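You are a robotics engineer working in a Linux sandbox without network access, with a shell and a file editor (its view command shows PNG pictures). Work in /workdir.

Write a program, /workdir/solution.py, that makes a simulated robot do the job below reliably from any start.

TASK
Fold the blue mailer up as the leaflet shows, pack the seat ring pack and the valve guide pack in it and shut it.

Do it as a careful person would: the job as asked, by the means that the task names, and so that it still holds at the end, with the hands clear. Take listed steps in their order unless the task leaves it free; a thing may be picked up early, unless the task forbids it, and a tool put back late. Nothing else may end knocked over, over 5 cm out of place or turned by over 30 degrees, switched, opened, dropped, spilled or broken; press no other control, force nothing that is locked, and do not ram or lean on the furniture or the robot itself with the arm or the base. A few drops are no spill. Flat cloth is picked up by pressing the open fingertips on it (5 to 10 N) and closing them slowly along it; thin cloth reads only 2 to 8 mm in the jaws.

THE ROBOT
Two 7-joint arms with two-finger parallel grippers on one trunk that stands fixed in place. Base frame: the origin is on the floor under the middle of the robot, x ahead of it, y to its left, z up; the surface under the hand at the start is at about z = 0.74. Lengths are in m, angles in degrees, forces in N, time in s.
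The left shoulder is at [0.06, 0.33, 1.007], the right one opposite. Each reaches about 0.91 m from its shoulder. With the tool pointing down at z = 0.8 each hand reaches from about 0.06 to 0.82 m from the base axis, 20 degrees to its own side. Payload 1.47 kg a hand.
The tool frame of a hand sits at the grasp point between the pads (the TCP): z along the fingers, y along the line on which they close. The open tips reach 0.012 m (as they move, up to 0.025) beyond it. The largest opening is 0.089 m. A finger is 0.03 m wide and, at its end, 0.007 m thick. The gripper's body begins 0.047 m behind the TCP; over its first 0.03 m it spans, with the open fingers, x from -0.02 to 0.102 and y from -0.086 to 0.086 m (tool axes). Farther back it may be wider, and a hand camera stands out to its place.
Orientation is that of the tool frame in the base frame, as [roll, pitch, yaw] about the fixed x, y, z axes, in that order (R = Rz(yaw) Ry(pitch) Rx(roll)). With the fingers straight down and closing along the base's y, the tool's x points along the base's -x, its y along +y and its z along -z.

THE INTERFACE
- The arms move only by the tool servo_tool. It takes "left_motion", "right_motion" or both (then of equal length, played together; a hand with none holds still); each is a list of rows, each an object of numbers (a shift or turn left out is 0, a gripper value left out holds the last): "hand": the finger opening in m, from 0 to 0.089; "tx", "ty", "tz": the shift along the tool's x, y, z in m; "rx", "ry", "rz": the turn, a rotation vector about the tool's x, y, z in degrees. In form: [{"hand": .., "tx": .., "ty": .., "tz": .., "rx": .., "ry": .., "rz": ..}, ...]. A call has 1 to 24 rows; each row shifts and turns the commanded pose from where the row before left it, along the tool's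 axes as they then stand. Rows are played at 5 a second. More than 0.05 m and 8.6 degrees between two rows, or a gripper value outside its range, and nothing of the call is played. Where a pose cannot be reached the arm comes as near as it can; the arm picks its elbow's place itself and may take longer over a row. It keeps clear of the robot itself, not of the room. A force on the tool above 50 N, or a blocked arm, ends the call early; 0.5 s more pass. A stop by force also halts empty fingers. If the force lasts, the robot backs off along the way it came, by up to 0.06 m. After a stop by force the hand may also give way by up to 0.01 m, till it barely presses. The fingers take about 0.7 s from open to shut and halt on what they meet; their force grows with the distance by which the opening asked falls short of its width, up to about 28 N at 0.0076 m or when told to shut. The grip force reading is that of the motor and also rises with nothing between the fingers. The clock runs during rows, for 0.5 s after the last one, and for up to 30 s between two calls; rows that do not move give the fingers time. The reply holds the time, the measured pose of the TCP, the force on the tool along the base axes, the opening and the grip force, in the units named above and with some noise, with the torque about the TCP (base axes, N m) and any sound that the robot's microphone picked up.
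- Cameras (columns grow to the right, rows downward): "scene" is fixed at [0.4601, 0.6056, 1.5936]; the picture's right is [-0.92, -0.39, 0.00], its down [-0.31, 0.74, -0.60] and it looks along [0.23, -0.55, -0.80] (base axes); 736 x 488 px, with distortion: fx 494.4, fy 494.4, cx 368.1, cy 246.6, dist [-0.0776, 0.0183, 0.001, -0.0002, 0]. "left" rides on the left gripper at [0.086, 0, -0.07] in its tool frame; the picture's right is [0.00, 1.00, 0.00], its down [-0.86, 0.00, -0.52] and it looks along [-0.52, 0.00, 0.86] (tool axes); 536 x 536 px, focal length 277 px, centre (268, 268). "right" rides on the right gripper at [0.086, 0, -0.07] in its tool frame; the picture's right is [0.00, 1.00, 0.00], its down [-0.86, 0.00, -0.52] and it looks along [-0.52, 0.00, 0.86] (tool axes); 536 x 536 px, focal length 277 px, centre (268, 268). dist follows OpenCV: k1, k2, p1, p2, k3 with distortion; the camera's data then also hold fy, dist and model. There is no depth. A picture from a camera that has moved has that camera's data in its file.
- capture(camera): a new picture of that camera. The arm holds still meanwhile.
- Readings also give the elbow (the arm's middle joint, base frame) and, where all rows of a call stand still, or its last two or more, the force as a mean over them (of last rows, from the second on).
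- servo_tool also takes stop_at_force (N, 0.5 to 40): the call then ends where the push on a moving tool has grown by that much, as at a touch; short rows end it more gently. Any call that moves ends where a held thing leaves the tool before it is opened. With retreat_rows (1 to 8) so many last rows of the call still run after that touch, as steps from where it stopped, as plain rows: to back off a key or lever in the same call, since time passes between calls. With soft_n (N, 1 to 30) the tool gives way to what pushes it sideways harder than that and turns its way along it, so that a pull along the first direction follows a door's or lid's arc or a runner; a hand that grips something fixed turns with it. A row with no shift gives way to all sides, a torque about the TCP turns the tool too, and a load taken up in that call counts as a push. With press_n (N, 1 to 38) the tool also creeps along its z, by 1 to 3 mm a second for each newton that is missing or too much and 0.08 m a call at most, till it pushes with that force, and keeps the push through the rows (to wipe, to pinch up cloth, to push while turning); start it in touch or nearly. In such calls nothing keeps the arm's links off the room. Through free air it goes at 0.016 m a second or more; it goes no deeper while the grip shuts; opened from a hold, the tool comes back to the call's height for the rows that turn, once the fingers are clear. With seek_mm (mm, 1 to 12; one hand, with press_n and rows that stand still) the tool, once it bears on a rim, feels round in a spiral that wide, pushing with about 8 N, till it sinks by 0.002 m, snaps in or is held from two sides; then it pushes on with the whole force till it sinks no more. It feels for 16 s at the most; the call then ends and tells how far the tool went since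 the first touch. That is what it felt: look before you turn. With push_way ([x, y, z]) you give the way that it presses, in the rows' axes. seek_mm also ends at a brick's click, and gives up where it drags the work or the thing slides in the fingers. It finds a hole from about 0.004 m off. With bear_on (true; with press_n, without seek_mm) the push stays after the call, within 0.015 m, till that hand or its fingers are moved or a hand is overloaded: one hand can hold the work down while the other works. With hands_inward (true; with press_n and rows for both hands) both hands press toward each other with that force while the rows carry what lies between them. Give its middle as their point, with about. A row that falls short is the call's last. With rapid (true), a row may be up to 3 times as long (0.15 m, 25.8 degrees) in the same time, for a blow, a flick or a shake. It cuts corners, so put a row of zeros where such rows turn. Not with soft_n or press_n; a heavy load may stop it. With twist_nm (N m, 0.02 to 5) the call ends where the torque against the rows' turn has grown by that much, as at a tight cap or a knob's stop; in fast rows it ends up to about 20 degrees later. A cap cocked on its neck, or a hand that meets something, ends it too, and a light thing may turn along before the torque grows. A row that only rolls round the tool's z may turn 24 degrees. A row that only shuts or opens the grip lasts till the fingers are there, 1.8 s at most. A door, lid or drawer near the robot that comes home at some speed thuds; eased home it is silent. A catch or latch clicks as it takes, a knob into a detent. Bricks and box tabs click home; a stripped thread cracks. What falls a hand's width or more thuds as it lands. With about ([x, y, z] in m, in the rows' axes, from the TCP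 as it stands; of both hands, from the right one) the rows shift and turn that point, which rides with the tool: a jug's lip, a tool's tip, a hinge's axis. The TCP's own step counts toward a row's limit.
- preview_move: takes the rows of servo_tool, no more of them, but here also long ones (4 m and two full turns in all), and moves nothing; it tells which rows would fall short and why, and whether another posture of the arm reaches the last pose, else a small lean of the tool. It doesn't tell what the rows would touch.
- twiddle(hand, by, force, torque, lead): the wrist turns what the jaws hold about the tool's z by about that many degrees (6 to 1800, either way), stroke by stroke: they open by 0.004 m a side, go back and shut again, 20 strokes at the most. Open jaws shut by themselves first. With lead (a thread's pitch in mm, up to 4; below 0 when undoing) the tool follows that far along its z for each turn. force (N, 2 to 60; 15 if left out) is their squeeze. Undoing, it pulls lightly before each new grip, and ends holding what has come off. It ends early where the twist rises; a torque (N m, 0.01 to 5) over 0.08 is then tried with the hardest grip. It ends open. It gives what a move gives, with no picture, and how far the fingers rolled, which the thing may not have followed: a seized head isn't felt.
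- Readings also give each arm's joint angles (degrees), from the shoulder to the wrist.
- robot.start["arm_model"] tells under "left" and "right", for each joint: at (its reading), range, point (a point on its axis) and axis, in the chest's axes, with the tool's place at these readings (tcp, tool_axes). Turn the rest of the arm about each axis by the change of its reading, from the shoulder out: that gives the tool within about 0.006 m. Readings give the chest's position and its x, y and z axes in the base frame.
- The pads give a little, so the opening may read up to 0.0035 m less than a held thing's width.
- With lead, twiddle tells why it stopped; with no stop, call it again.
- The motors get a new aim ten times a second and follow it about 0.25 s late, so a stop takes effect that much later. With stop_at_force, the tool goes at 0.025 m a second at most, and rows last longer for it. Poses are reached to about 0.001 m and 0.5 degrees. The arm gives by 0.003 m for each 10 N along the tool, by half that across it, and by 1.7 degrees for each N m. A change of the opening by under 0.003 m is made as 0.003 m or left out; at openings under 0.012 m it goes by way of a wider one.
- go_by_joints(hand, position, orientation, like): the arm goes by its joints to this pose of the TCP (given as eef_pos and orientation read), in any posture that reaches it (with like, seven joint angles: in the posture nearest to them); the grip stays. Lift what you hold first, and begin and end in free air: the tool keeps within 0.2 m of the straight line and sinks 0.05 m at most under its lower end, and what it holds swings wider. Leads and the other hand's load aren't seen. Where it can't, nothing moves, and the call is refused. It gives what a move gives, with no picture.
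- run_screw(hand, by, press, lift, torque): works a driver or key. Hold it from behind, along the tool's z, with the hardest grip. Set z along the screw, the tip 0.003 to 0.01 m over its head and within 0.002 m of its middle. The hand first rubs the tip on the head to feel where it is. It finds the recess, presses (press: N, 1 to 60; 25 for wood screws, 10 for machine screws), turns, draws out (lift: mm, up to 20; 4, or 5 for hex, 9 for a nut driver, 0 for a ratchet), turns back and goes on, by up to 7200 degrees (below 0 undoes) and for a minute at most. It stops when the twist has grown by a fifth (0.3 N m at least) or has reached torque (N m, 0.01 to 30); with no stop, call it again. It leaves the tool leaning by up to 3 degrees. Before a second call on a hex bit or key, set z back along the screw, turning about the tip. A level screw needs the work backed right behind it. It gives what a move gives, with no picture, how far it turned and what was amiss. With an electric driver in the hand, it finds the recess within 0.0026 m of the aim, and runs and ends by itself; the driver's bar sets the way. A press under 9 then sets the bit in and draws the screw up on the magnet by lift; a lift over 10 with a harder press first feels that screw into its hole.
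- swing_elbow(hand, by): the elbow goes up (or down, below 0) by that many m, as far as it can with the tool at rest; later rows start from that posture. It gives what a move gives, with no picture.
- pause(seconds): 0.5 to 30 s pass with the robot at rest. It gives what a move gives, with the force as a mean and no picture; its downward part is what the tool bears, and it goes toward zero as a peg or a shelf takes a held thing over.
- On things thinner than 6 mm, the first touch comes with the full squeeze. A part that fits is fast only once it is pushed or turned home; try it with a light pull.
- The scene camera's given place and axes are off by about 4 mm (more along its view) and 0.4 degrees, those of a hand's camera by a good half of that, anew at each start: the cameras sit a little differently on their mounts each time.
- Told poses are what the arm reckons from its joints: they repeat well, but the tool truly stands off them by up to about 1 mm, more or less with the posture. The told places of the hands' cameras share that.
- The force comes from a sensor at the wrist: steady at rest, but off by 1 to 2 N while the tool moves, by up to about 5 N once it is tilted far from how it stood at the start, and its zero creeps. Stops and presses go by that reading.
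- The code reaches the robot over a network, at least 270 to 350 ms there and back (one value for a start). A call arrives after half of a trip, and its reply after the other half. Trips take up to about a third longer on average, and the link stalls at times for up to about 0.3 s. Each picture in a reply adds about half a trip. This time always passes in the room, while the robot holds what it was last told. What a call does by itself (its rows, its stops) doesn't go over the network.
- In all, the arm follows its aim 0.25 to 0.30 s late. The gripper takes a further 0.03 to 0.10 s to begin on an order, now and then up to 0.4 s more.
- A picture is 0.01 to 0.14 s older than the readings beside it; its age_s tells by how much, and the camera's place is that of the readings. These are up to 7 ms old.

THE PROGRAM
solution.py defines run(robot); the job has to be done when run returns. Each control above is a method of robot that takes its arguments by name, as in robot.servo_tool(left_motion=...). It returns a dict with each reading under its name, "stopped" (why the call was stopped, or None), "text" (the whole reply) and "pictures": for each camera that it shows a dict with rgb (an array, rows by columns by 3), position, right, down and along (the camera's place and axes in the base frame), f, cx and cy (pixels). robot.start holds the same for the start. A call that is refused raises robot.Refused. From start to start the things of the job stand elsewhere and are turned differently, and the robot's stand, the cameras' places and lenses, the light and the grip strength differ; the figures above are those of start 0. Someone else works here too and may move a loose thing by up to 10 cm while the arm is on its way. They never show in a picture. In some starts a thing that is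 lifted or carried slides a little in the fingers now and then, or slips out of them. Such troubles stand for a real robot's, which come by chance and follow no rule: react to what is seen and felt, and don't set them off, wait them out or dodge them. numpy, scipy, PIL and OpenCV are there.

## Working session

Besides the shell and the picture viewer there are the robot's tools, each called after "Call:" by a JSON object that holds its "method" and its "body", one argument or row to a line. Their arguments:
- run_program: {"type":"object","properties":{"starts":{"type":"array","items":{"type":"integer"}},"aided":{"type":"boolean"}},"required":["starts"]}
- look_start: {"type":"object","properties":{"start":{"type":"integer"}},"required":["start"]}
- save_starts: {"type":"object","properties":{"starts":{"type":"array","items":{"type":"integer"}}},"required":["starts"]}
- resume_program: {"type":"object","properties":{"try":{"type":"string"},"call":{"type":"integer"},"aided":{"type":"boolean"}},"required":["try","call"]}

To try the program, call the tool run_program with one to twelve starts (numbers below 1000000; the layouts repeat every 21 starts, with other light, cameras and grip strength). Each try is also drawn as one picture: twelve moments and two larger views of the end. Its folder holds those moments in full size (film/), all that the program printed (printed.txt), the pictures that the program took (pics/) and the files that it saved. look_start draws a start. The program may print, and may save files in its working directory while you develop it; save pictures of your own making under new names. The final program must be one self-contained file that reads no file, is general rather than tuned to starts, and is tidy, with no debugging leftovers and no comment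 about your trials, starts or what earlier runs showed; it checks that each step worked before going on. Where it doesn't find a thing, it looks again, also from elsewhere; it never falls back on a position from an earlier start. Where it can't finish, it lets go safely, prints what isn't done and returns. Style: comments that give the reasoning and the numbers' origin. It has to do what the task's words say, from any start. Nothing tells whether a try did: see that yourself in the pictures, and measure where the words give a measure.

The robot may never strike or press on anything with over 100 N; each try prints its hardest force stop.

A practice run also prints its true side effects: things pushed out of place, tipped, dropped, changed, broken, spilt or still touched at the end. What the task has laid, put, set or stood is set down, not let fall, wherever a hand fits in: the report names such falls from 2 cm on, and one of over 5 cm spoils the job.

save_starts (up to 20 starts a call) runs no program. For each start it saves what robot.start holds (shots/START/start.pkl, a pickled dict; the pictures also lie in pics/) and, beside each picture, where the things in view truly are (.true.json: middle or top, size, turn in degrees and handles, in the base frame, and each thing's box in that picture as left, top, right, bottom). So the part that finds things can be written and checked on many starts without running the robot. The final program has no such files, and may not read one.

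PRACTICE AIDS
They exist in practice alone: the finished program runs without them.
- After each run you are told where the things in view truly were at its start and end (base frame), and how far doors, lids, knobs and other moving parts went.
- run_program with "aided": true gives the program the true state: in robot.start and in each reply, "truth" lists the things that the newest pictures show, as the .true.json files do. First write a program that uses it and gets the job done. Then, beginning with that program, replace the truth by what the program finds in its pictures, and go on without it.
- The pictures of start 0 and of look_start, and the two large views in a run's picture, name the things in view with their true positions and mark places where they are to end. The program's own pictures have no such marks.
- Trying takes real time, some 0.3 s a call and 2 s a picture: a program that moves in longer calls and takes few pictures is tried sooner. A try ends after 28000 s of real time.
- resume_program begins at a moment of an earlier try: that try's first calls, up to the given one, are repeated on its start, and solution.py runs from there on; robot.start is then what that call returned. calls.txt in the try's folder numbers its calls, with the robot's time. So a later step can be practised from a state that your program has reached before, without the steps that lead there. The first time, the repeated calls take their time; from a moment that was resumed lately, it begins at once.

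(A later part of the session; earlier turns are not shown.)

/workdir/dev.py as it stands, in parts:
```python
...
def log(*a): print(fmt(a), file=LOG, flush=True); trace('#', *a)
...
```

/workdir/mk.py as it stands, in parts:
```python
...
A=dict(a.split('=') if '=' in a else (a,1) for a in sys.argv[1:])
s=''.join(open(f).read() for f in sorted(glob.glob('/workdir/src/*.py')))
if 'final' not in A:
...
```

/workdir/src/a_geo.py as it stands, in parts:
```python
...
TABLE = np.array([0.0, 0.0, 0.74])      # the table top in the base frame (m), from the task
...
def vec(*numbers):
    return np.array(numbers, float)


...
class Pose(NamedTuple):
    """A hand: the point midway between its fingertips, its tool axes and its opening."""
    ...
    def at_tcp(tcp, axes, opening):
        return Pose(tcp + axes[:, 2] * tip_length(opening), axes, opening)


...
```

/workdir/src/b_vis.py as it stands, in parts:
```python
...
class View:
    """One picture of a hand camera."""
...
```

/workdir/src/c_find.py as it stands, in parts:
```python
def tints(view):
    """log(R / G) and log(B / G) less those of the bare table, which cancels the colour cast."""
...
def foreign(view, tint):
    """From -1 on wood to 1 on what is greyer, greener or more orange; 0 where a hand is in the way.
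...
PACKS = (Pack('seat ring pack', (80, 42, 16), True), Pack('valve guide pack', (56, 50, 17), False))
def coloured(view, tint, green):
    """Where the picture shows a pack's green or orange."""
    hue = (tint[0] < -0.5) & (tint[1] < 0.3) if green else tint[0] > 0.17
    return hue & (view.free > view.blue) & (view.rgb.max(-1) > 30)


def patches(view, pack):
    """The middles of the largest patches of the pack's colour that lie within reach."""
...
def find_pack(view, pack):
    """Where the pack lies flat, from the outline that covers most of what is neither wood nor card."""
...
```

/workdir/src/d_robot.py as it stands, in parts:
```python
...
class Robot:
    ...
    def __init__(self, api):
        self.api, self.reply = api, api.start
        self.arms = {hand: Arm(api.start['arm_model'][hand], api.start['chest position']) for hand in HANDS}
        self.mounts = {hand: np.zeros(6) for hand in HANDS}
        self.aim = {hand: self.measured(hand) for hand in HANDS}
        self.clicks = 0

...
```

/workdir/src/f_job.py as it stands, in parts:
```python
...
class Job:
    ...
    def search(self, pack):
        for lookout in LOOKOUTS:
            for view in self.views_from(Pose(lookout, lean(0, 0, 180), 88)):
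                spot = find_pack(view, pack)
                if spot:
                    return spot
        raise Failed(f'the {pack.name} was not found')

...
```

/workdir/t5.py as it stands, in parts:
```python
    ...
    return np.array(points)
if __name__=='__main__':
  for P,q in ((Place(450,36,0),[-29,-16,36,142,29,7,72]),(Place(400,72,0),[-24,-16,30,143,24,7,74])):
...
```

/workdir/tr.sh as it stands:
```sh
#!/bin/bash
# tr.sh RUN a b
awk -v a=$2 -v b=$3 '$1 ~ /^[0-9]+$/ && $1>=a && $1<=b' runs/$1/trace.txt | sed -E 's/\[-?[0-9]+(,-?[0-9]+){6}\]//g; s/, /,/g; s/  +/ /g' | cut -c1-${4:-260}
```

Call:
{"method": "run_program", "body": {
  "starts": [8,1,18,13,10,19],
  "aided": true
}}

```text
start 8: the program ran to its end; ended at 1019 s after 465 calls; force stops 0; side effects: none; picture: runs/039_start8/film.png
truly, at the start (base frame, m): blue mailer middle [0.534, -0.029, 0.741], turned 19.0 degrees; seat ring pack middle [0.522, 0.375, 0.748], turned -79.0 degrees; blue mailer inside top [0.533, -0.025, 0.743], turned 19.0 degrees; valve guide pack middle [0.515, -0.26, 0.748], turned -85.0 degrees; blue mailer tuck flap middle [0.456, 0.196, 0.741], turned to -0.0 degrees (shut 90.0, open 0.0); blue mailer lid middle [0.481, 0.124, 0.741], turned to -0.0 degrees (shut 90.0, open 0.0); blue mailer left lid wing middle [0.393, 0.094, 0.741], turned to 0.0 degrees (shut 90.0, open 0.0); blue mailer right lid wing middle [0.569, 0.155, 0.741], turned to 0.0 degrees (shut 90.0, open 0.0); blue mailer back wall middle [0.507, 0.049, 0.741], turned to -0.0 degrees (shut 90.0, open 0.0); blue mailer left back ear middle [0.411, 0.013, 0.741], turned to 0.0 degrees (shut 90.0, open 0.0); blue mailer left front ear middle [0.463, -0.138,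 0.741], turned to -0.0 degrees (shut 90.0, open 0.0); blue mailer right back ear middle [0.605, 0.081, 0.741], turned to 0.0 degrees (shut 90.0, open 0.0); blue mailer left wall top middle [0.397, -0.076, 0.741], turned to 0.0 degrees (shut 90.0, open 0.0); blue mailer left inner wall middle [0.367, -0.086, 0.741], turned to 0.0 degrees (shut 90.0, open 0.0); blue mailer left outer wall middle [0.428, -0.065, 0.741], turned to -0.0 degrees (shut 90.0, open 0.0); blue mailer front wall middle [0.561, -0.105, 0.741], turned to 0.0 degrees (shut 90.0, open 0.0)
truly, at the end (base frame, m): blue mailer middle [0.56, 0.001, 0.741], turned -90.0 degrees; blue mailer right wall top middle [0.559, -0.079, 0.8], turned to 81.3 degrees (shut 90.0, open 0.0); blue mailer left wall top middle [0.561, 0.081, 0.8], turned to 80.9 degrees (shut 90.0, open 0.0); blue mailer left front ear middle [0.531, 0.081, 0.769], turned to 89.5 degrees (shut 90.0, open 0.0); blue mailer right outer wall middle [0.559, -0.083, 0.771], turned to 89.6 degrees (shut 90.0, open 0.0); blue mailer left outer wall middle [0.561, 0.084, 0.771], turned to 89.6 degrees (shut 90.0, open 0.0); blue mailer left lid wing middle [0.561, 0.073, 0.777], turned to 90.7 degrees (shut 90.0, open 0.0); blue mailer right lid wing middle [0.56, -0.07, 0.777], turned to 91.7 degrees (shut 90.0, open 0.0); blue mailer left inner wall middle [0.56, 0.077, 0.772], turned to 98.3 degrees (shut 90.0, open 0.0); blue mailer right inner wall middle [0.559, -0.076, 0.772], turned to 97.9 degrees (shut 90.0, open 0.0); blue mailer lid middle [0.56, 0.001, 0.798], turned to 90.7 degrees (shut 90.0, open 0.0); blue mailer front wall middle [0.507, 0.001, 0.77], turned to 89.2 degrees (shut 90.0, open 0.0); blue mailer tuck flap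 middle [0.51, 0.001, 0.771], turned to 88.9 degrees (shut 90.0, open 0.0); blue mailer back wall middle [0.612, 0.0, 0.771], turned to 91.2 degrees (shut 90.0, open 0.0)
truly, parts that move: blue mailer tuck flap turns from 90 (shut) to 0 (open) degrees: -0 at the start, -0.7 to 114.6 on the way, 88.9 at the end; blue mailer lid turns from 90 (shut) to 0 (open) degrees: -0 at the start, -2.6 to 90.7 on the way, 90.7 at the end; blue mailer left lid wing turns from 90 (shut) to 0 (open) degrees: 0 at the start, 0 to 152.9 on the way, 90.7 at the end; blue mailer right lid wing turns from 90 (shut) to 0 (open) degrees: 0 at the start, 0 to 154.3 on the way, 91.7 at the end; blue mailer back wall turns from 90 (shut) to 0 (open) degrees: -0 at the start, -0 to 145.7 on the way, 91.2 at the end; blue mailer left back ear turns from 90 (shut) to 0 (open) degrees: 0 at the start, -22.1 to 144.8 on the way, 89.5 at the end; blue mailer left front ear turns from 90 (shut) to 0 (open) degrees: -0 at the start, -5 to 154.7 on the way, 89.5 at the end; blue mailer right back ear turns from 90 (shut) to 0 (open) degrees: 0 at the start, -22.1 to 148.9 on the way, 89.5 at the end

start 1: the program ran to its end; ended at 1018 s after 464 calls; force stops 0; side effects: none; picture: runs/039_start1/film.png
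truly, at the start (base frame, m): blue mailer middle [0.628, 0.103, 0.741], turned 175.0 degrees; seat ring pack middle [0.598, 0.402, 0.748], turned 154.0 degrees; blue mailer inside top [0.628, 0.099, 0.743], turned 175.0 degrees; valve guide pack middle [0.61, -0.218, 0.748], turned 135.0 degrees; blue mailer right lid wing middle [0.521, -0.05, 0.741], turned to 0.0 degrees (shut 90.0, open 0.0); blue mailer tuck flap middle [0.607, -0.133, 0.741], turned to -0.0 degrees (shut 90.0, open 0.0); blue mailer right inner wall middle [0.453, 0.119, 0.741], turned to -0.0 degrees (shut 90.0, open 0.0); blue mailer right wall top middle [0.484, 0.116, 0.741], turned to -0.0 degrees (shut 90.0, open 0.0); blue mailer right front ear middle [0.533, 0.192, 0.741], turned to -0.0 degrees (shut 90.0, open 0.0); blue mailer right outer wall middle [0.516, 0.113, 0.741], turned to -0.0 degrees (shut 90.0, open 0.0); blue mailer lid middle [0.614, -0.058, 0.741], turned to -0.0 degrees (shut 90.0, open 0.0); blue mailer right back ear middle [0.519, 0.033, 0.741], turned to 0.0 degrees (shut 90.0, open 0.0); blue mailer back wall middle [0.621, 0.022, 0.741], turned to -0.0 degrees (shut 90.0, open 0.0); blue mailer front wall middle [0.636, 0.184, 0.741], turned to 0.0 degrees (shut 90.0, open 0.0); blue mailer left lid wing middle [0.707, -0.066, 0.741], turned to 0.0 degrees (shut 90.0, open 0.0); blue mailer left back ear middle [0.724, 0.014, 0.741], turned to 0.0 degrees (shut 90.0, open 0.0)
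truly, at the end (base frame, m): blue mailer middle [0.554, 0.041, 0.741], turned -87.0 degrees; blue mailer left wall top middle [0.549, 0.121, 0.8], turned to 81.2 degrees (shut 90.0, open 0.0); blue mailer left front ear middle [0.52, 0.119, 0.769], turned to 89.5 degrees (shut 90.0, open 0.0); blue mailer left lid wing middle [0.55, 0.112, 0.778], turned to 93.0 degrees (shut 90.0, open 0.0); blue mailer left outer wall middle [0.549, 0.124, 0.771], turned to 89.6 degrees (shut 90.0, open 0.0); blue mailer left inner wall middle [0.55, 0.117, 0.772], turned to 98.0 degrees (shut 90.0, open 0.0); blue mailer lid middle [0.554, 0.041, 0.799], turned to 89.5 degrees (shut 90.0, open 0.0); blue mailer right wall top middle [0.558, -0.039, 0.8], turned to 81.7 degrees (shut 90.0, open 0.0); blue mailer tuck flap middle [0.504, 0.038, 0.773], turned to 90.1 degrees (shut 90.0, open 0.0); blue mailer front wall middle [0.501, 0.038, 0.77], turned to 89.2 degrees (shut 90.0, open 0.0); blue mailer right outer wall middle [0.558, -0.043, 0.771], turned to 89.6 degrees (shut 90.0, open 0.0); blue mailer right lid wing middle [0.558, -0.031, 0.778], turned to 89.3 degrees (shut 90.0, open 0.0); blue mailer right inner wall middle [0.558, -0.036, 0.772], turned to 97.5 degrees (shut 90.0, open 0.0); blue mailer back wall middle [0.605, 0.043, 0.771], turned to 91.2 degrees (shut 90.0, open 0.0)
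truly, parts that move: blue mailer right lid wing turns from 90 (shut) to 0 (open) degrees: 0 at the start, 0 to 150.6 on the way, 89.3 at the end; blue mailer tuck flap turns from 90 (shut) to 0 (open) degrees: -0 at the start, -0.3 to 114.7 on the way, 90.1 at the end; blue mailer right inner wall turns from 90 (shut) to 0 (open) degrees: -0 at the start, -0 to 109.3 on the way, 97.5 at the end; blue mailer right wall top turns from 90 (shut) to 0 (open) degrees: -0 at the start, -0 to 98.6 on the way, 81.7 at the end; blue mailer right front ear turns from 90 (shut) to 0 (open) degrees: -0 at the start, -3.8 to 154.8 on the way, 89.5 at the end; blue mailer right outer wall turns from 90 (shut) to 0 (open) degrees: -0 at the start, -0 to 90.5 on the way, 89.6 at the end; blue mailer lid turns from 90 (shut) to 0 (open) degrees: -0 at the start, -0.8 to 89.5 on the way, 89.5 at the end; blue mailer right back ear turns from 90 (shut) to 0 (open) degrees: 0 at the start, -23.9 to 145.9 on the way, 89.5 at the end

start 18: the program ran to its end; ended at 904 s after 412 calls; force stops 0; side effects: none; picture: runs/039_start18/film.png
truly, at the start (base frame, m): blue mailer middle [0.493, -0.064, 0.741], turned -67.0 degrees; seat ring pack middle [0.542, 0.222, 0.748], turned -178.0 degrees; blue mailer inside top [0.496, -0.062, 0.743], turned -67.0 degrees; valve guide pack middle [0.546, -0.328, 0.748], turned -164.0 degrees; blue mailer left inner wall middle [0.425, 0.099, 0.741], turned to 0.0 degrees (shut 90.0, open 0.0); blue mailer right front ear middle [0.458, -0.19, 0.741], turned to -0.0 degrees (shut 90.0, open 0.0); blue mailer left wall top middle [0.437, 0.07, 0.741], turned to 0.0 degrees (shut 90.0, open 0.0); blue mailer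 left outer wall middle [0.449, 0.04, 0.741], turned to -0.0 degrees (shut 90.0, open 0.0); blue mailer right inner wall middle [0.56, -0.227, 0.741], turned to 0.0 degrees (shut 90.0, open 0.0); blue mailer right wall top middle [0.548, -0.198, 0.741], turned to 0.0 degrees (shut 90.0, open 0.0); blue mailer right outer wall middle [0.536, -0.168, 0.741], turned to -0.0 degrees (shut 90.0, open 0.0); blue mailer left back ear middle [0.527, 0.062, 0.741], turned to 0.0 degrees (shut 90.0, open 0.0); blue mailer front wall middle [0.418, -0.095, 0.741], turned to 0.0 degrees (shut 90.0, open 0.0); blue mailer left front ear middle [0.379, 0.0, 0.741], turned to -0.0 degrees (shut 90.0, open 0.0); blue mailer left lid wing middle [0.606, 0.084, 0.741], turned to 0.0 degrees (shut 90.0, open 0.0); blue mailer right back ear middle [0.606, -0.128, 0.741], turned to 0.0 degrees (shut 90.0, open 0.0)
truly, at the end (base frame, m): blue mailer right wall top middle [0.562, -0.116, 0.8], turned to 83.0 degrees (shut 90.0, open 0.0); blue mailer right outer wall middle [0.562, -0.119, 0.771], turned to 89.6 degrees (shut 90.0, open 0.0); blue mailer right lid wing middle [0.563, -0.107, 0.777], turned to 91.3 degrees (shut 90.0, open 0.0); blue mailer right inner wall middle [0.562, -0.112, 0.772], turned to 96.3 degrees (shut 90.0, open 0.0); blue mailer left wall top middle [0.561, 0.045, 0.8], turned to 80.9 degrees (shut 90.0, open 0.0); blue mailer lid middle [0.562, -0.035, 0.798], turned to 90.4 degrees (shut 90.0, open 0.0); blue mailer tuck flap middle [0.511, -0.036, 0.771], turned to 89.2 degrees (shut 90.0, open 0.0); blue mailer front wall middle [0.509, -0.036, 0.77], turned to 89.1 degrees (shut 90.0, open 0.0); blue mailer left outer wall middle [0.56, 0.048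, 0.771], turned to 89.6 degrees (shut 90.0, open 0.0); blue mailer left lid wing middle [0.561, 0.037, 0.777], turned to 88.9 degrees (shut 90.0, open 0.0); blue mailer left inner wall middle [0.561, 0.041, 0.772], turned to 98.3 degrees (shut 90.0, open 0.0); blue mailer back wall middle [0.613, -0.035, 0.771], turned to 91.2 degrees (shut 90.0, open 0.0)
truly, parts that move: blue mailer left inner wall turns from 90 (shut) to 0 (open) degrees: 0 at the start, 0 to 110.2 on the way, 98.3 at the end; blue mailer right front ear turns from 90 (shut) to 0 (open) degrees: -0 at the start, -4.9 to 153.6 on the way, 89.5 at the end; blue mailer left wall top turns from 90 (shut) to 0 (open) degrees: 0 at the start, 0 to 98.4 on the way, 80.9 at the end; blue mailer left outer wall turns from 90 (shut) to 0 (open) degrees: -0 at the start, -0 to 90.5 on the way, 89.6 at the end; blue mailer right inner wall turns from 90 (shut) to 0 (open) degrees: 0 at the start, 0 to 108.8 on the way, 96.3 at the end; blue mailer right wall top turns from 90 (shut) to 0 (open) degrees: 0 at the start, 0 to 99.2 on the way, 83 at the end; blue mailer right outer wall turns from 90 (shut) to 0 (open) degrees: -0 at the start, -0.1 to 90.4 on the way, 89.6 at the end; blue mailer left back ear turns from 90 (shut) to 0 (open) degrees: 0 at the start, -26.9 to 149.4 on the way, 89.5 at the end

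start 13: the program ran to its end; ended at 1000 s after 440 calls; force stops 0; side effects: none; picture: runs/039_start13/film.png
truly, at the start (base frame, m): blue mailer middle [0.453, -0.072, 0.741], turned -106.0 degrees; seat ring pack middle [0.542, 0.298, 0.748], turned 38.0 degrees; blue mailer inside top [0.457, -0.073, 0.743], turned -106.0 degrees; valve guide pack middle [0.516, -0.335, 0.748], turned -24.0 degrees; blue mailer left inner wall middle [0.5, 0.098, 0.741], turned to 0.0 degrees (shut 90.0, open 0.0); blue mailer right lid wing middle [0.583, -0.206, 0.741], turned to 0.0 degrees (shut 90.0, open 0.0); blue mailer left wall top middle [0.492, 0.067, 0.741], turned to 0.0 degrees (shut 90.0, open 0.0); blue mailer right back ear middle [0.502, -0.193, 0.741], turned to 0.0 degrees (shut 90.0, open 0.0); blue mailer left front ear middle [0.403, 0.048, 0.741], turned to -0.0 degrees (shut 90.0, open 0.0); blue mailer left outer wall middle [0.483, 0.036, 0.741], turned to -0.0 degrees (shut 90.0, open 0.0); blue mailer right inner wall middle [0.405, -0.242, 0.741], turned to 0.0 degrees (shut 90.0, open 0.0); blue mailer right wall top middle [0.414, -0.212, 0.741], turned to 0.0 degrees (shut 90.0, open 0.0); blue mailer right outer wall middle [0.422, -0.181, 0.741], turned to -0.0 degrees (shut 90.0, open 0.0); blue mailer left back ear middle [0.558, 0.005, 0.741], turned to 0.0 degrees (shut 90.0, open 0.0); blue mailer lid middle [0.608, -0.116, 0.741], turned to -0.0 degrees (shut 90.0, open 0.0); blue mailer back wall middle [0.531, -0.094, 0.741], turned to -0.0 degrees (shut 90.0, open 0.0)
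truly, at the end (base frame, m): blue mailer right wall top middle [0.558, -0.083, 0.8], turned to 81.4 degrees (shut 90.0, open 0.0); blue mailer left wall top middle [0.557, 0.078, 0.8], turned to 81.5 degrees (shut 90.0, open 0.0); blue mailer right outer wall middle [0.558, -0.086, 0.771], turned to 89.6 degrees (shut 90.0, open 0.0); blue mailer right lid wing middle [0.559, -0.073, 0.778], turned to 93.3 degrees (shut 90.0, open 0.0); blue mailer right inner wall middle [0.558, -0.079, 0.772], turned to 97.8 degrees (shut 90.0, open 0.0); blue mailer left outer wall middle [0.557, 0.081, 0.771], turned to 89.6 degrees (shut 90.0, open 0.0); blue mailer left lid wing middle [0.558, 0.069, 0.778], turned to 90.5 degrees (shut 90.0, open 0.0); blue mailer left inner wall middle [0.557, 0.074, 0.772], turned to 97.7 degrees (shut 90.0, open 0.0); blue mailer lid middle [0.558, -0.003, 0.799], turned to 89.8 degrees (shut 90.0, open 0.0); blue mailer tuck flap middle [0.508, -0.003, 0.773], turned to 89.7 degrees (shut 90.0, open 0.0); blue mailer front wall middle [0.505, -0.003, 0.77], turned to 89.4 degrees (shut 90.0, open 0.0); blue mailer back wall middle [0.61, -0.002, 0.771], turned to 91.0 degrees (shut 90.0, open 0.0)
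truly, parts that move: blue mailer left inner wall turns from 90 (shut) to 0 (open) degrees: 0 at the start, 0 to 110.1 on the way, 97.7 at the end; blue mailer right lid wing turns from 90 (shut) to 0 (open) degrees: 0 at the start, 0 to 156.9 on the way, 93.3 at the end; blue mailer left wall top turns from 90 (shut) to 0 (open) degrees: 0 at the start, 0 to 99.6 on the way, 81.5 at the end; blue mailer right back ear turns from 90 (shut) to 0 (open) degrees: 0 at the start, -25.4 to 149.3 on the way, 89.5 at the end; blue mailer left front ear turns from 90 (shut) to 0 (open) degrees: -0 at the start, -3.6 to 154.7 on the way, 89.5 at the end; blue mailer left outer wall turns from 90 (shut) to 0 (open) degrees: -0 at the start, -0.1 to 90.5 on the way, 89.6 at the end; blue mailer right inner wall turns from 90 (shut) to 0 (open) degrees: 0 at the start, 0 to 105.6 on the way, 97.8 at the end; blue mailer right wall top turns from 90 (shut) to 0 (open) degrees: 0 at the start, 0 to 99 on the way, 81.4 at the end

start 10: the program ran to its end; ended at 814 s after 376 calls; force stops 0; side effects: none; picture: runs/039_start10/film.png
truly, at the start (base frame, m): blue mailer middle [0.536, -0.079, 0.742], turned -83.0 degrees; seat ring pack middle [0.518, 0.28, 0.748], turned -133.0 degrees; blue mailer inside top [0.54, -0.079, 0.743], turned -83.0 degrees; valve guide pack middle [0.516, -0.324, 0.748], turned -141.0 degrees; blue mailer right front ear middle [0.468, -0.191, 0.742], turned to -0.0 degrees (shut 90.0, open 0.0); blue mailer left inner wall middle [0.515, 0.096, 0.742], turned to 0.0 degrees (shut 90.0, open 0.0); blue mailer left wall top middle [0.519, 0.065, 0.742], turned to 0.0 degrees (shut 90.0, open 0.0); blue mailer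 right inner wall middle [0.557, -0.255, 0.742], turned to 0.0 degrees (shut 90.0, open 0.0); blue mailer right wall top middle [0.553, -0.223, 0.742], turned to 0.0 degrees (shut 90.0, open 0.0); blue mailer left front ear middle [0.444, 0.014, 0.742], turned to -0.0 degrees (shut 90.0, open 0.0); blue mailer right outer wall middle [0.549, -0.191, 0.742], turned to -0.0 degrees (shut 90.0, open 0.0); blue mailer left outer wall middle [0.522, 0.033, 0.742], turned to -0.0 degrees (shut 90.0, open 0.0); blue mailer front wall middle [0.455, -0.089, 0.742], turned to 0.0 degrees (shut 90.0, open 0.0); blue mailer left back ear middle [0.603, 0.032, 0.742], turned to 0.0 degrees (shut 90.0, open 0.0); blue mailer right back ear middle [0.627, -0.172, 0.742], turned to -0.0 degrees (shut 90.0, open 0.0); blue mailer back wall middle [0.617, -0.069, 0.742], turned to -0.0 degrees (shut 90.0, open 0.0)
truly, at the end (base frame, m): blue mailer middle [0.551, 0.0, 0.741], turned -90.0 degrees; seat ring pack middle [0.554, 0.044, 0.751], turned 180.0 degrees; blue mailer inside top [0.555, 0.0, 0.743], turned -90.0 degrees; valve guide pack middle [0.516, -0.324, 0.748], turned -141.0 degrees; blue mailer left lid wing middle [0.603, 0.093, 0.851], turned to 1.2 degrees (shut 90.0, open 0.0); blue mailer right lid wing middle [0.603, -0.093, 0.851], turned to 0.5 degrees (shut 90.0, open 0.0); blue mailer left wall top middle [0.551, 0.08, 0.8], turned to 81.0 degrees (shut 90.0, open 0.0); blue mailer right wall top middle [0.551, -0.081, 0.8], turned to 80.7 degrees (shut 90.0, open 0.0); blue mailer tuck flap middle [0.603, 0.0, 0.927], turned to 0.0 degrees (shut 90.0, open 0.0); blue mailer left front ear middle [0.521, 0.08, 0.769], turned to 89.5 degrees (shut 90.0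, open 0.0); blue mailer left outer wall middle [0.551, 0.083, 0.771], turned to 89.6 degrees (shut 90.0, open 0.0); blue mailer right outer wall middle [0.551, -0.084, 0.771], turned to 89.6 degrees (shut 90.0, open 0.0); blue mailer left inner wall middle [0.551, 0.076, 0.772], turned to 98.2 degrees (shut 90.0, open 0.0); blue mailer right inner wall middle [0.551, -0.077, 0.772], turned to 98.5 degrees (shut 90.0, open 0.0); blue mailer left back ear middle [0.58, 0.08, 0.769], turned to 89.5 degrees (shut 90.0, open 0.0); blue mailer lid middle [0.604, 0.0, 0.85], turned to 0.8 degrees (shut 90.0, open 0.0)
truly, parts that move: blue mailer right front ear turns from 90 (shut) to 0 (open) degrees: -0 at the start, -4.8 to 154.6 on the way, 89.5 at the end; blue mailer left inner wall turns from 90 (shut) to 0 (open) degrees: 0 at the start, 0 to 109.2 on the way, 98.2 at the end; blue mailer left wall top turns from 90 (shut) to 0 (open) degrees: 0 at the start, 0 to 98.8 on the way, 81 at the end; blue mailer right inner wall turns from 90 (shut) to 0 (open) degrees: 0 at the start, 0 to 105 on the way, 98.5 at the end; blue mailer right wall top turns from 90 (shut) to 0 (open) degrees: 0 at the start, 0 to 99.4 on the way, 80.7 at the end; blue mailer left front ear turns from 90 (shut) to 0 (open) degrees: -0 at the start, -4.8 to 155 on the way, 89.5 at the end; blue mailer right outer wall turns from 90 (shut) to 0 (open) degrees: -0 at the start, -0.1 to 90.5 on the way, 89.6 at the end; blue mailer left outer wall turns from 90 (shut) to 0 (open) degrees: -0 at the start, -0 to 90.5 on the way, 89.6 at the end
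Not done, from packing the valve guide pack on: the valve guide pack was not found.

start 19: the program ran to its end; ended at 979 s after 434 calls; force stops 0; side effects: none; picture: runs/039_start19/film.png
truly, at the start (base frame, m): blue mailer middle [0.619, 0.129, 0.741], turned -72.0 degrees; seat ring pack middle [0.66, 0.369, 0.748], turned 36.0 degrees; blue mailer inside top [0.622, 0.13, 0.743], turned -72.0 degrees; valve guide pack middle [0.629, -0.207, 0.748], turned 132.0 degrees; blue mailer right front ear middle [0.575, 0.006, 0.741], turned to -0.0 degrees (shut 90.0, open 0.0); blue mailer left front ear middle [0.51, 0.202, 0.741], turned to -0.0 degrees (shut 90.0, open 0.0); blue mailer front wall middle [0.541, 0.104, 0.741], turned to 0.0 degrees (shut 90.0, open 0.0); blue mailer right inner wall middle [0.674, -0.039, 0.741], turned to 0.0 degrees (shut 90.0, open 0.0); blue mailer right wall top middle [0.664, -0.009, 0.741], turned to 0.0 degrees (shut 90.0, open 0.0); blue mailer right outer wall middle [0.654, 0.022, 0.741], turned to -0.0 degrees (shut 90.0, open 0.0); blue mailer left wall top middle [0.573, 0.267, 0.741], turned to 0.0 degrees (shut 90.0, open 0.0); blue mailer left inner wall middle [0.563, 0.297, 0.741], turned to 0.0 degrees (shut 90.0, open 0.0); blue mailer left outer wall middle [0.583, 0.236, 0.741], turned to -0.0 degrees (shut 90.0, open 0.0); blue mailer left back ear middle [0.662, 0.252, 0.741], turned to 0.0 degrees (shut 90.0, open 0.0); blue mailer right back ear middle [0.727, 0.056, 0.741], turned to 0.0 degrees (shut 90.0, open 0.0); blue mailer back wall middle [0.696, 0.155, 0.741], turned to -0.0 degrees (shut 90.0, open 0.0)
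truly, at the end (base frame, m): blue mailer middle [0.564, 0.049, 0.741], turned -90.0 degrees; blue mailer left wall top middle [0.564, 0.129, 0.8], turned to 80.9 degrees (shut 90.0, open 0.0); blue mailer left front ear middle [0.534, 0.129, 0.769], turned to 89.5 degrees (shut 90.0, open 0.0); blue mailer left lid wing middle [0.565, 0.121, 0.777], turned to 88.9 degrees (shut 90.0, open 0.0); blue mailer left outer wall middle [0.564, 0.132, 0.771], turned to 89.6 degrees (shut 90.0, open 0.0); blue mailer left inner wall middle [0.564, 0.125, 0.772], turned to 98.3 degrees (shut 90.0, open 0.0); blue mailer lid middle [0.564, 0.049, 0.798], turned to 90.4 degrees (shut 90.0, open 0.0); blue mailer tuck flap middle [0.514, 0.049, 0.772], turned to 89.2 degrees (shut 90.0, open 0.0); blue mailer front wall middle [0.511, 0.049, 0.77], turned to 89.4 degrees (shut 90.0, open 0.0); blue mailer right wall top middle [0.564, -0.031, 0.8], turned to 82.2 degrees (shut 90.0, open 0.0); blue mailer right outer wall middle [0.564, -0.035, 0.771], turned to 89.6 degrees (shut 90.0, open 0.0); blue mailer right lid wing middle [0.565, -0.023, 0.777], turned to 90.1 degrees (shut 90.0, open 0.0); blue mailer right inner wall middle [0.564, -0.028, 0.772], turned to 97.0 degrees (shut 90.0, open 0.0); blue mailer back wall middle [0.616, 0.049, 0.771], turned to 91.0 degrees (shut 90.0, open 0.0)
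truly, parts that move: blue mailer right front ear turns from 90 (shut) to 0 (open) degrees: -0 at the start, -5.3 to 153.3 on the way, 89.5 at the end; blue mailer left front ear turns from 90 (shut) to 0 (open) degrees: -0 at the start, -5.3 to 153.8 on the way, 89.5 at the end; blue mailer front wall turns from 90 (shut) to 0 (open) degrees: 0 at the start, 0 to 137.3 on the way, 89.4 at the end; blue mailer right inner wall turns from 90 (shut) to 0 (open) degrees: 0 at the start, 0 to 110.2 on the way, 97 at the end; blue mailer right wall top turns from 90 (shut) to 0 (open) degrees: 0 at the start, 0 to 98.8 on the way, 82.2 at the end; blue mailer right outer wall turns from 90 (shut) to 0 (open) degrees: -0 at the start, -0 to 90.4 on the way, 89.6 at the end; blue mailer left wall top turns from 90 (shut) to 0 (open) degrees: 0 at the start, 0 to 98.5 on the way, 80.9 at the end; blue mailer left inner wall turns from 90 (shut) to 0 (open) degrees: 0 at the start, 0 to 106.6 on the way, 98.3 at the end
```

```bash
cd /workdir; cp -r src src_039; cat > lg.py <<'E'
"condensed logs: everything but ordinary fits"
import sys,glob,re
for d in sorted(glob.glob(f'/workdir/runs/{sys.argv[1]}*')):
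    print('==',d.split('/')[-1]); low=[]; step=''; errs=[]
    for l in open(d+'/log.txt'):
        m=re.match(r'\s+fit (\d+) (\w+) (FAIL)?\s*(\d+)/(\d+)',l)
        if l.startswith('STEP'): step=l.split()[1]; continue
        if m:
            low.append((round(int(m[4])/max(1,int(m[5])),2),m[1],m[2])); e=re.search(r'err \[(\S+), (\S+)\] (\S+)',l)
            if e: errs.append((max(abs(float(e[1])),abs(float(e[2]))),m[1]))
            if not m[3] and m[2] not in ('close_lid','find_again'): continue
        if 'click, click' in l: continue
        print(step,l.strip()[:int(sys.argv[2]) if sys.argv[2:] else 190])
    print('  lowest',sorted(low)[:3],'worst',sorted(errs)[-3:])
E
python3 lg.py 039
```

```text
== 039_start1
11 carry_in 279 left [48.7, 363.6] 154.5 true S [50.0, 364.0, 8.0] 154/0 V [61.0, -256.0, 8.0] 135/0
11 tidy 300 [-40.3, -3.6] [41.0, 41.6] true S [3.0, 19.0, 11.0] 0/0 V [60.0, -256.0, 8.0] 135/0
11 tidy 312 [-40.6, 15.9] [40.1, 60.6] true S [2.0, 38.0, 11.0] 0/0 V [60.0, -256.0, 8.0] 135/0
12 carry_in 317 right [58.5, -256.3] 135.0 true S [2.0, 38.0, 11.0] 0/0 V [60.0, -256.0, 8.0] 135/0
12 tidy 337 [-41.8, -46.2] [39.8, 63.5] true S [0.0, 41.0, 11.0] -1/0 V [-1.0, -19.0, 11.0] -179/0
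16 ! 417 stopped in row 6 (left hand): the held thing left the tool
16 fit 425 close_lid  229/253 err [2.8, -0.5] -0.4 lid=51 tuck=54 LW=92 RW=90
16 FAILED: the lid panel stands at only 51 degrees
16 clear_hands 425 None
16 fit 435 find_again  311/323 err [2.2, -0.1] -0.1 lid=51 tuck=55 LW=44(93) RW=51(89)
16 fit 456 close_lid  159/210 err [3.0, -0.4] -0.2 lid=92 tuck=90 LW=44(93) RW=51(89)
16 clear_hands 456 None
16 END 464 t1017
  lowest [(0.75, '263', 'fold_side'), (0.76, '456', 'close_lid'), (0.82, '75', 'lift_back')] worst [(2.2, '435'), (2.8, '425'), (3.0, '456')]
== 039_start10
11 carry_in 253 left [-31.4, 281.4] 46.5 true S [-32.0, 280.0, 8.0] -133/0 V [-33.0, -324.0, 8.0] -141/0
11 drag 263 left [-58.1, 241.4, 0.0] [0.0, 46.6, 0.0] true S [-58.0, 232.0, 8.0] -133/0 V [-33.0, -324.0, 8.0] -141/0
11 carry_in 275 left [-55.4, 295.7] 48.0 true S [-56.0, 294.0, 8.0] -132/0 V [-33.0, -324.0, 8.0] -141/0
11 tidy 295 [-38.8, -5.5] [42.5, 39.4] true S [2.0, 17.0, 11.0] 180/0 V [-34.0, -323.0, 8.0] -141/0
11 tidy 307 [-37.8, 21.7] [43.2, 67.0] true S [4.0, 45.0, 11.0] 180/0 V [-34.0, -323.0, 8.0] -141/0
12 FAILED: the valve guide pack was not found
12 clear_hands 339 None
12 fit 343 find_again  333/340 err [1.2, 1.0] 0.1 lid=0 tuck=0
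12 FAILED: the valve guide pack was not found
12 clear_hands 374 None
12 END 376 t814
  lowest [(0.8, '55', 'lift_back'), (0.86, '243', 'fold_side'), (0.87, '73', 'fold_front')] worst [(1.3, '9'), (1.6, '154'), (2.1, '55')]
== 039_start13
11 carry_in 247 left [-8.8, 297.2] 36.8 true S [-9.0, 298.0, 8.0] 38/0 V [-32.0, -335.0, 8.0] -24/0
11 tidy 267 [-39.7, -5.0] [40.3, 38.9] true S [1.0, 18.0, 11.0] 0/0 V [-33.0, -334.0, 8.0] -24/0
11 tidy 279 [-40.5, 21.7] [39.7, 69.0] true S [-0.0, 47.0, 11.0] 4/0 V [-33.0, -334.0, 8.0] -24/0
11 drag 279 left [15.0, 48.0, 0.0] [-0.0, -10.0, -0.0] true S [-0.0, 47.0, 11.0] 4/0 V [-33.0, -334.0, 8.0] -24/0
11 tidy 300 [-39.8, 11.0] [41.2, 58.7] true S [1.0, 36.0, 11.0] 4/0 V [-35.0, -334.0, 8.0] -24/0
11 tidy 312 [-39.0, 20.0] [41.3, 64.1] true S [2.0, 43.0, 11.0] 0/0 V [-36.0, -334.0, 8.0] -24/0
12 carry_in 323 right [-35.1, -335.0] 155.2 true S [2.0, 43.0, 11.0] 0/0 V [-35.0, -334.0, 8.0] -24/0
12 tidy 344 [-38.9, -44.7] [41.2, 68.8] true S [0.0, 47.0, 11.0] 0/0 V [0.0, -19.0, 11.0] 1/0
16 fit 432 close_lid  190/213 err [1.2, 0.5] -0.4 lid=91 tuck=86(90) LW=90 RW=93
16 clear_hands 432 None
16 END 440 t1000
  lowest [(0.77, '49', 'lift_back'), (0.84, '67', 'fold_front'), (0.87, '26', 'line_up')] worst [(1.2, '432'), (1.3, '267'), (3.6, '110')]
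== 039_start18
11 carry_in 259 left [-6.7, 257.0] 182.2 true S [-7.0, 255.0, 8.0] -178/0 V [-4.0, -285.0, 8.0] -164/0
11 tidy 279 [-38.5, -3.1] [41.9, 41.0] true S [1.0, 18.0, 11.0] 0/0 V [-5.0, -284.0, 8.0] -164/0
11 tidy 291 [-39.9, 18.3] [41.9, 64.6] true S [0.0, 41.0, 11.0] 3/0 V [-5.0, -284.0, 8.0] -164/0
12 carry_in 296 right [-4.2, -284.9] 15.8 true S [0.0, 41.0, 11.0] 3/0 V [-5.0, -284.0, 8.0] -164/0
12 tidy 316 [-39.0, -45.5] [42.1, 66.5] true S [1.0, 43.0, 11.0] 3/0 V [1.0, -20.0, 11.0] 0/0
16 fit 404 close_lid  186/201 err [-0.2, -0.4] 0.3 lid=92 tuck=90 LW=85(89) RW=93
16 clear_hands 404 None
16 END 412 t904
  lowest [(0.8, '61', 'lift_back'), (0.86, '79', 'fold_front'), (0.89, '213', 'fold_side')] worst [(1.9, '122'), (1.9, '358'), (2.2, '167')]
== 039_start19
11 carry_in 259 left [108.3, 323.1] 216.0 true S [108.0, 323.0, 8.0] 36/0 V [80.0, -253.0, 8.0] 132/0
11 tidy 280 [-38.4, -4.8] [42.8, 39.8] true S [2.0, 18.0, 11.0] 0/0 V [79.0, -253.0, 8.0] 132/0
11 tidy 292 [-37.8, 20.4] [45.7, 70.4] true S [4.0, 46.0, 11.0] -7/0 V [79.0, -253.0, 8.0] 132/0
11 drag 292 left [-14.2, 48.0, 0.0] [-0.0, -10.0, -0.0] true S [4.0, 46.0, 11.0] -7/0 V [79.0, -253.0, 8.0] 132/0
11 tidy 313 [-36.5, 10.9] [47.0, 61.3] true S [5.0, 36.0, 11.0] -6/0 V [78.0, -254.0, 8.0] 132/0
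12 carry_in 318 right [77.8, -254.1] 131.2 true S [5.0, 37.0, 11.0] -6/0 V [77.0, -253.0, 8.0] 132/0
12 tidy 338 [-35.8, -47.2] [47.1, 60.8] true S [5.0, 37.0, 11.0] -5/0 V [-1.0, -20.0, 11.0] 180/0
16 fit 426 close_lid  193/217 err [0.7, 0.0] 0.2 lid=91 tuck=90 LW=83(89) RW=91
16 clear_hands 426 None
16 END 434 t978
  lowest [(0.74, '9', 'survey'), (0.83, '55', 'lift_back'), (0.84, '73', 'fold_front')] worst [(1.3, '65'), (1.4, '116'), (4.7, '9')]
== 039_start8
9 ! 218 stopped in row 22 (right hand): the held thing left the tool
11 carry_in 280 left [-31.4, 376.6] 101.2 true S [-31.0, 375.0, 8.0] -79/0 V [-35.0, -260.0, 8.0] -85/0
11 tidy 301 [-39.1, -4.9] [42.3, 40.2] true S [1.0, 18.0, 11.0] 180/0 V [-36.0, -259.0, 8.0] -85/0
11 tidy 313 [-40.2, 14.9] [41.5, 61.3] true S [-1.0, 37.0, 11.0] -178/0 V [-35.0, -260.0, 8.0] -85/0
12 carry_in 318 right [-35.5, -260.8] 95.2 true S [-1.0, 37.0, 11.0] -178/0 V [-35.0, -260.0, 8.0] -85/0
12 tidy 338 [-39.9, -47.1] [40.9, 60.9] true S [0.0, 39.0, 11.0] -179/0 V [-2.0, -20.0, 11.0] 0/0
16 fit 426 close_lid  172/245 err [0.8, 0.1] -0.3 lid=52(49) tuck=93(53) LW=91 RW=93
16 FAILED: the lid panel stands at only 52 degrees
16 clear_hands 426 None
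16 fit 436 find_again  310/318 err [1.4, 0.9] -0.2 lid=51 tuck=55 LW=48(91) RW=46(92)
16 fit 457 close_lid  174/221 err [0.9, -0.3] 0.6 lid=92 tuck=90 LW=48(91) RW=46(92)
16 clear_hands 457 None
16 END 465 t1019
  lowest [(0.7, '426', 'close_lid'), (0.79, '457', 'close_lid'), (0.83, '76', 'lift_back')] worst [(1.4, '369'), (1.4, '436'), (1.8, '175')]
```

```bash
cd /workdir && for a in "039_start1 410 423" "039_start8 411 424" "039_start18 389 402"; do ./tr.sh $a 250 | sed -E 's/ R \[[^]]*\] w1[5-9]\.[0-9]/ pin/; s/ L \[[^]]*\] w1[5-9]\.[0-9]/ pin/; s/close_lid //'; echo; done; ./tr.sh 039_start13 271 274 250; ./tr.sh 039_start1 304 307 250
```

```text
410 t911 pin pin [-4.3,-3.3,10.9] B [1.2,-0.2] -0/0 RW=89 tuck=64 LW=93
411 t914 approach L [13.1,16.3,251.7] w22.0 [0.8,0.3,0.1] pin [-3.3,-2.4,10.3] B [1.2,-0.2] -0/0 RW=89 tuck=64 LW=93
412 t915 approach L [21.4,12.3,209.2] w87.8 [0.8,0.2,0.5] pin [-3.7,-3.1,10.6] B [1.2,-0.2] -0/0 RW=89 tuck=64 LW=93
413 t917 L [21.8,12.3,138.4] w87.8 [0.6,0.3,0.3] pin [-3.4,-2.7,10.3] B [1.2,-0.2] -0/0 RW=89 tuck=64 LW=93
414 t921 L [-44.1,12.0,114.9] w88.6 [1.5,0.7,3.5] pin [-2.6,-2.4,9.8] B [1.2,-0.2] -0/0 RW=89 tuck=64 lid=46 LW=93
415 t923 L [-24.5,12.1,110.7] w47.5 [0.5,0.3,2.1] pin [-3.3,-2.7,10.5] B [1.2,-0.2] -0/0 RW=89 tuck=69 lid=47 LW=93
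416 t926 L [-18.8,11.9,96.3] w35.6 [-1.5,-0.4,2.3] pin [-2.6,-2.5,10.1] B [2.2,-0.2] -0/0 RW=89 tuck=115 lid=53 LW=93
417 t929 L [-24.6,11.8,81.0] w35.6 [-0.2,0.4,1.7] B [2.2,-0.2] -0/0 RW=89 tuck=114 lid=63 LW=93
418 t930 L [-41.2,12.4,87.7] w64.8 [1.4,1.3,2.5] B [0.2,0.8] 1/0 RW=89 tuck=68 lid=63 LW=93
419 t933 L [-57.6,11.8,66.0] w64.8 [2.1,0.9,4.0] B [-1.8,0.8] 2/0 RW=89 tuck=61 lid=84 LW=93
420 t935 L [-57.3,11.8,63.0] w65.5 [2.9,1.6,9.1] B [-1.8,0.8] 2/0 RW=89 tuck=51 lid=86 LW=93
421 t937 L [-59.8,12.3,77.6] w64.4 [1.2,0.7,1.4] B [-1.8,0.8] 2/0 RW=89 tuck=53 lid=76 LW=93
422 t939 L [-60.2,11.8,156.7] w64.4 [0.8,0.4,0.3] B [-1.8,0.8] 2/0 RW=89 tuck=53 lid=49 LW=93
423 t940 unpin pin [-0.4,-1.4,0.1] B [-1.8,0.8] 2/0 RW=89 tuck=53 lid=49 LW=93

411 t917 pin pin [-2.5,-1.1,11.6] B [0.9,-0.5] -0/0 tuck=64 LW=91 RW=92
412 t919 approach L [-5.4,29.0,252.3] w22.0 [-0.8,0.1,-0.3] pin [-2.5,-0.5,11.9] B [0.9,-0.5] -0/0 tuck=64 LW=91 RW=92
413 t921 approach L [21.9,12.7,207.7] w87.6 [-0.7,0.3,0.2] pin [-1.4,0.4,11.3] B [0.9,-0.5] -0/0 tuck=64 LW=91 RW=92
414 t922 L [22.4,11.6,138.8] w87.6 [-0.5,0.1,0.6] pin [-1.7,0.0,11.5] B [0.9,-0.5] -0/0 tuck=64 LW=91 RW=92
415 t926 L [-44.2,11.3,114.8] w87.9 [-0.2,0.0,2.9] pin [-1.1,0.3,10.6] B [0.9,0.5] -0/0 tuck=64 lid=47 LW=91 RW=92
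416 t928 L [-24.9,11.7,110.8] w46.7 [-0.9,0.0,1.6] pin [-1.2,0.3,11.3] B [0.9,0.5] 1/0 tuck=68 lid=48 LW=91 RW=92
417 t932 L [-19.1,10.9,96.2] w34.8 [-3.7,-0.1,2.7] pin [-0.7,0.3,10.8] B [0.9,0.5] -0/0 tuck=115 lid=55 LW=91 RW=92
418 t934 L [-24.7,10.9,81.4] w36.0 [-3.9,1.3,4.0] pin [-0.4,0.7,10.8] B [0.9,0.5] -0/0 tuck=113 lid=64 LW=91 RW=92
419 t936 L [-40.3,11.6,89.0] w64.7 [0.5,0.2,1.3] pin [-0.5,0.6,10.7] B [0.9,0.5] -0/0 tuck=67 lid=63 LW=91 RW=92
420 t938 L [-57.9,11.5,66.8] w65.3 [1.3,0.8,3.5] pin [-0.7,0.5,11.0] B [0.9,0.5] -0/0 tuck=61 lid=84 LW=91 RW=92
421 t940 L [-56.6,11.3,63.9] w65.5 [1.0,1.7,8.1] pin [-1.0,0.1,11.2] B [0.9,0.5] -0/0 tuck=52 lid=86 LW=91 RW=92
422 t942 L [-59.7,11.3,79.5] w64.4 [-0.1,-0.1,0.8] pin [-0.3,0.5,10.6] B [0.9,0.5] -0/0 tuck=53 lid=75 LW=91 RW=92
423 t944 L [-60.1,11.4,159.2] w64.4 [-0.5,-0.1,0.2] pin [-0.6,0.1,11.1] B [0.9,0.5] -0/0 tuck=53 lid=49 LW=91 RW=92
424 t945 unpin pin [1.0,1.1,1.1] B [0.9,0.5] -0/0 tuck=53 lid=49 LW=91 RW=92

389 t860 pin pin [-4.0,1.4,10.9] B [-0.2,-1.4] 0/0 LW=87 RW=91 tuck=63
390 t862 approach pin [-3.9,1.5,11.0] R [5.3,-21.5,253.5] w0.0 [0.7,-0.1,-0.9] B [-0.2,-1.4] 0/0 LW=87 RW=91 tuck=63
391 t864 approach pin [-3.9,1.4,11.1] R [21.9,-12.8,207.7] w87.6 [0.6,0.0,-1.1] B [-0.2,-1.4] 0/0 LW=87 RW=91 tuck=63
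392 t866 pin [-3.6,1.4,11.1] R [23.1,-10.1,137.7] w87.6 [0.9,0.2,-1.0] B [-0.2,-1.4] 0/0 LW=87 RW=91 tuck=63
393 t870 pin [-3.2,1.3,10.8] R [-44.2,-10.0,114.3] w88.1 [1.3,0.1,2.3] B [-0.2,-1.4] 0/0 LW=89 RW=91 lid=47 tuck=63
394 t872 pin [-3.3,1.2,10.8] R [-24.2,-10.1,109.9] w46.7 [0.1,-0.3,0.3] B [-0.2,-1.4] 0/0 LW=89 RW=91 lid=48 tuck=71
395 t875 pin [-0.4,0.2,9.5] R [-18.0,-11.0,95.0] w35.5 [-2.1,-1.2,1.9] B [2.8,-1.4] 1/0 LW=88 RW=91 lid=56 tuck=114
396 t877 pin [-0.5,0.2,9.4] R [-24.2,-10.6,80.2] w36.0 [-1.3,-1.0,2.0] B [2.8,-1.4] 1/0 LW=88 RW=91 lid=65 tuck=112
397 t879 pin [-0.6,-0.0,9.2] R [-39.1,-10.5,88.2] w63.9 [2.2,-0.9,0.7] B [2.8,-1.4] 1/0 LW=88 RW=91 lid=65 tuck=104
398 t881 pin [-0.7,0.2,9.6] R [-57.4,-10.3,65.7] w63.9 [2.4,0.6,1.4] B [2.8,-1.4] 1/0 LW=89 RW=91 lid=85 tuck=94
399 t883 pin [-0.8,0.2,9.7] R [-58.9,-10.7,58.9] w63.9 [2.2,0.1,1.4] B [2.8,-1.4] 1/0 LW=89 RW=91 lid=90 tuck=89
400 t885 pin [-0.7,0.2,9.6] R [-59.5,-10.9,77.8] w63.6 [0.6,0.1,-1.2] B [2.8,-1.4] 1/0 LW=89 RW=91 lid=90 tuck=89
401 t886 pin [-0.6,0.2,9.7] R [-59.5,-10.2,157.9] w63.6 [0.6,-0.4,-1.1] B [2.8,-1.4] 1/0 LW=89 RW=91 lid=90 tuck=89
402 t888 unpin pin [-0.2,-0.0,0.7] B [1.8,-1.4] 1/0 LW=89 RW=91 lid=90 tuck=89

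271 t637 tidy L [3.0,-20.7,10.5] w0.0 [-0.0,0.5,-0.3] B [0.7,1.3] 0/0 S [1.0,18.0,11.0] 0/0 V [-33.0,-334.0,8.0] -24/0
272 t639 tidy L [3.4,11.8,10.4] w0.0 [-0.1,0.4,-0.4] B [0.7,1.3] 0/0 S [-0.0,47.0,11.0] 4/0 V [-33.0,-334.0,8.0] -24/0
273 t641 tidy L [3.1,7.3,84.9] w0.0 [-0.5,0.1,-0.5] B [0.7,1.3] 0/0 S [-0.0,47.0,11.0] 4/0 V [-33.0,-334.0,8.0] -24/0
274 t644 retire L [3.9,6.7,264.3] w0.0 [-0.0,0.5,-0.4] B [0.7,1.3] 0/0
304 t694 tidy L [4.4,-19.9,12.0] w0.0 [0.2,0.1,0.1] B [1.7,0.4] -0/0 S [3.0,19.0,11.0] 0/0 V [60.0,-256.0,8.0] 135/0
305 t696 tidy L [4.3,10.3,12.2] w0.0 [0.3,-0.2,0.2] B [1.7,0.4] -0/0 S [2.0,38.0,11.0] 0/0 V [60.0,-256.0,8.0] 135/0
306 t698 tidy L [4.3,5.3,86.3] w0.0 [0.3,-0.0,0.0] B [1.7,0.4] -0/0 S [2.0,38.0,11.0] 0/0 V [60.0,-256.0,8.0] 135/0
307 t700 retire L [4.0,7.0,265.2] w0.0 [0.8,-0.2,-0.4] B [1.7,0.4] -0/0
```

```bash
cd /workdir && cat > v15.py <<'E'
import sys,json,glob,cv2,numpy as np
"tile pictures of a run: v15.py RUN first last"
fs=[f for f in sorted(glob.glob(f'runs/{sys.argv[1]}/pics/*.png')) if int(sys.argv[2])<=int(f.split('/')[-1].split('_')[0])<=int(sys.argv[3])]
print([f.split('/')[-1] for f in fs]); ims=[cv2.resize(cv2.imread(f),(400,400),interpolation=cv2.INTER_AREA) for f in fs][:8]
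while len(ims)%4: ims.append(ims[0]*0)
cv2.imwrite('pics/a.png',np.vstack([np.hstack(ims[i:i+4]) for i in range(0,len(ims),4)]))
E
ls runs/039_start10/pics | grep png | tail -26 | tr '\n' ' '
```

```text
339_left.png 340_right.png 352_left.png 353_right.png 357_left.png 358_right.png 363_left.png 364_right.png 371_left.png 372_right.png 378_left.png 379_right.png 385_left.png 386_right.png 389_left.png 390_right.png 394_left.png 395_right.png 400_left.png 401_right.png 407_left.png 408_right.png 414_left.png 415_right.png 422_left.png 423_right.png 
```

```bash
cd /workdir && cat runs/039_start10/pics/358_right.json | cut -c1-400; cat > v16.py <<'E'
import sys,json,glob
exec(''.join(open(f).read() for f in sorted(glob.glob('/workdir/src/*.py'))))
def load(f,opening=88):
    j=json.load(open(f[:-4]+'.json')); j['rgb']=cv2.imread(f)[...,::-1]; h=f.split('_')[-1][:-4]
    r,d,a=(np.array(j[k]) for k in('right','down','along')); M=np.array([[0,1,0],[-.857,0,-.515],[-.515,0,.857]]); R=np.array([r,d,a]).T@M
    tcp=(np.array(j['position'])-TABLE)*1000-R@vec(86,0,-70)
    return View(h,j,[Pose.at_tcp(tcp,R,opening)],np.zeros(6))
if __name__=='__main__':
    fs=[f for f in sorted(glob.glob(f'runs/{sys.argv[1]}/pics/*.png')) if int(sys.argv[2])<=int(f.split('/')[-1].split('_')[0])<=int(sys.argv[3]) and sys.argv[4] in f][:4]; out=[]
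    for f in fs:
        v=load(f); t=tints(v); print(f,[(np.round(patches(v,p)).tolist(),find_pack(v,p)) for p in PACKS])
        e=foreign(v,t); m=np.dstack([coloured(v,t,False)*255,coloured(v,t,True)*255,(e>0)*255]).astype(np.uint8)
        out.append(cv2.resize(np.vstack([v.rgb.astype(np.uint8),m]),(400,800),interpolation=cv2.INTER_AREA))
    cv2.imwrite('pics/a.png',np.hstack(out)[...,::-1])
E
python3 v16.py 039_start10 357 380 right
```

```text
{"position": [0.489, -0.348, 1.0668], "right": [-0.94, -0.3212, -0.1155], "down": [-0.2916, 0.5794, 0.7611], "along": [-0.1776, 0.7491, -0.6382], "f": 277.4, "cx": 268.0, "cy": 268.0, "age_s": 0.034}
runs/039_start10/pics/358_right.png [([[551.0, 28.0, 16.0]], Place(x=np.float64(551.3295722884021), y=np.float64(51.156107651879665), yaw=np.float64(180.0))), ([], None)]
runs/039_start10/pics/364_right.png [([[535.0, 20.0, 16.0], [277.0, -137.0, 16.0]], Place(x=np.float64(552.3720453772077), y=np.float64(44.69361147073829), yaw=np.float64(-1.5))), ([[532.0, -331.0, 17.0]], None)]
runs/039_start10/pics/372_right.png [([[314.0, -71.0, 16.0]], Place(x=np.float64(302.17428267075184), y=np.float64(-31.430575480684894), yaw=np.float64(105.0))), ([[544.0, -307.0, 17.0]], None)]
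runs/039_start10/pics/379_right.png [([[555.0, 28.0, 16.0], [305.0, -77.0, 16.0]], Place(x=np.float64(550.5490077874138), y=np.float64(42.99423915826577), yaw=np.float64(180.0))), ([[532.0, -327.0, 17.0]], None)]
```

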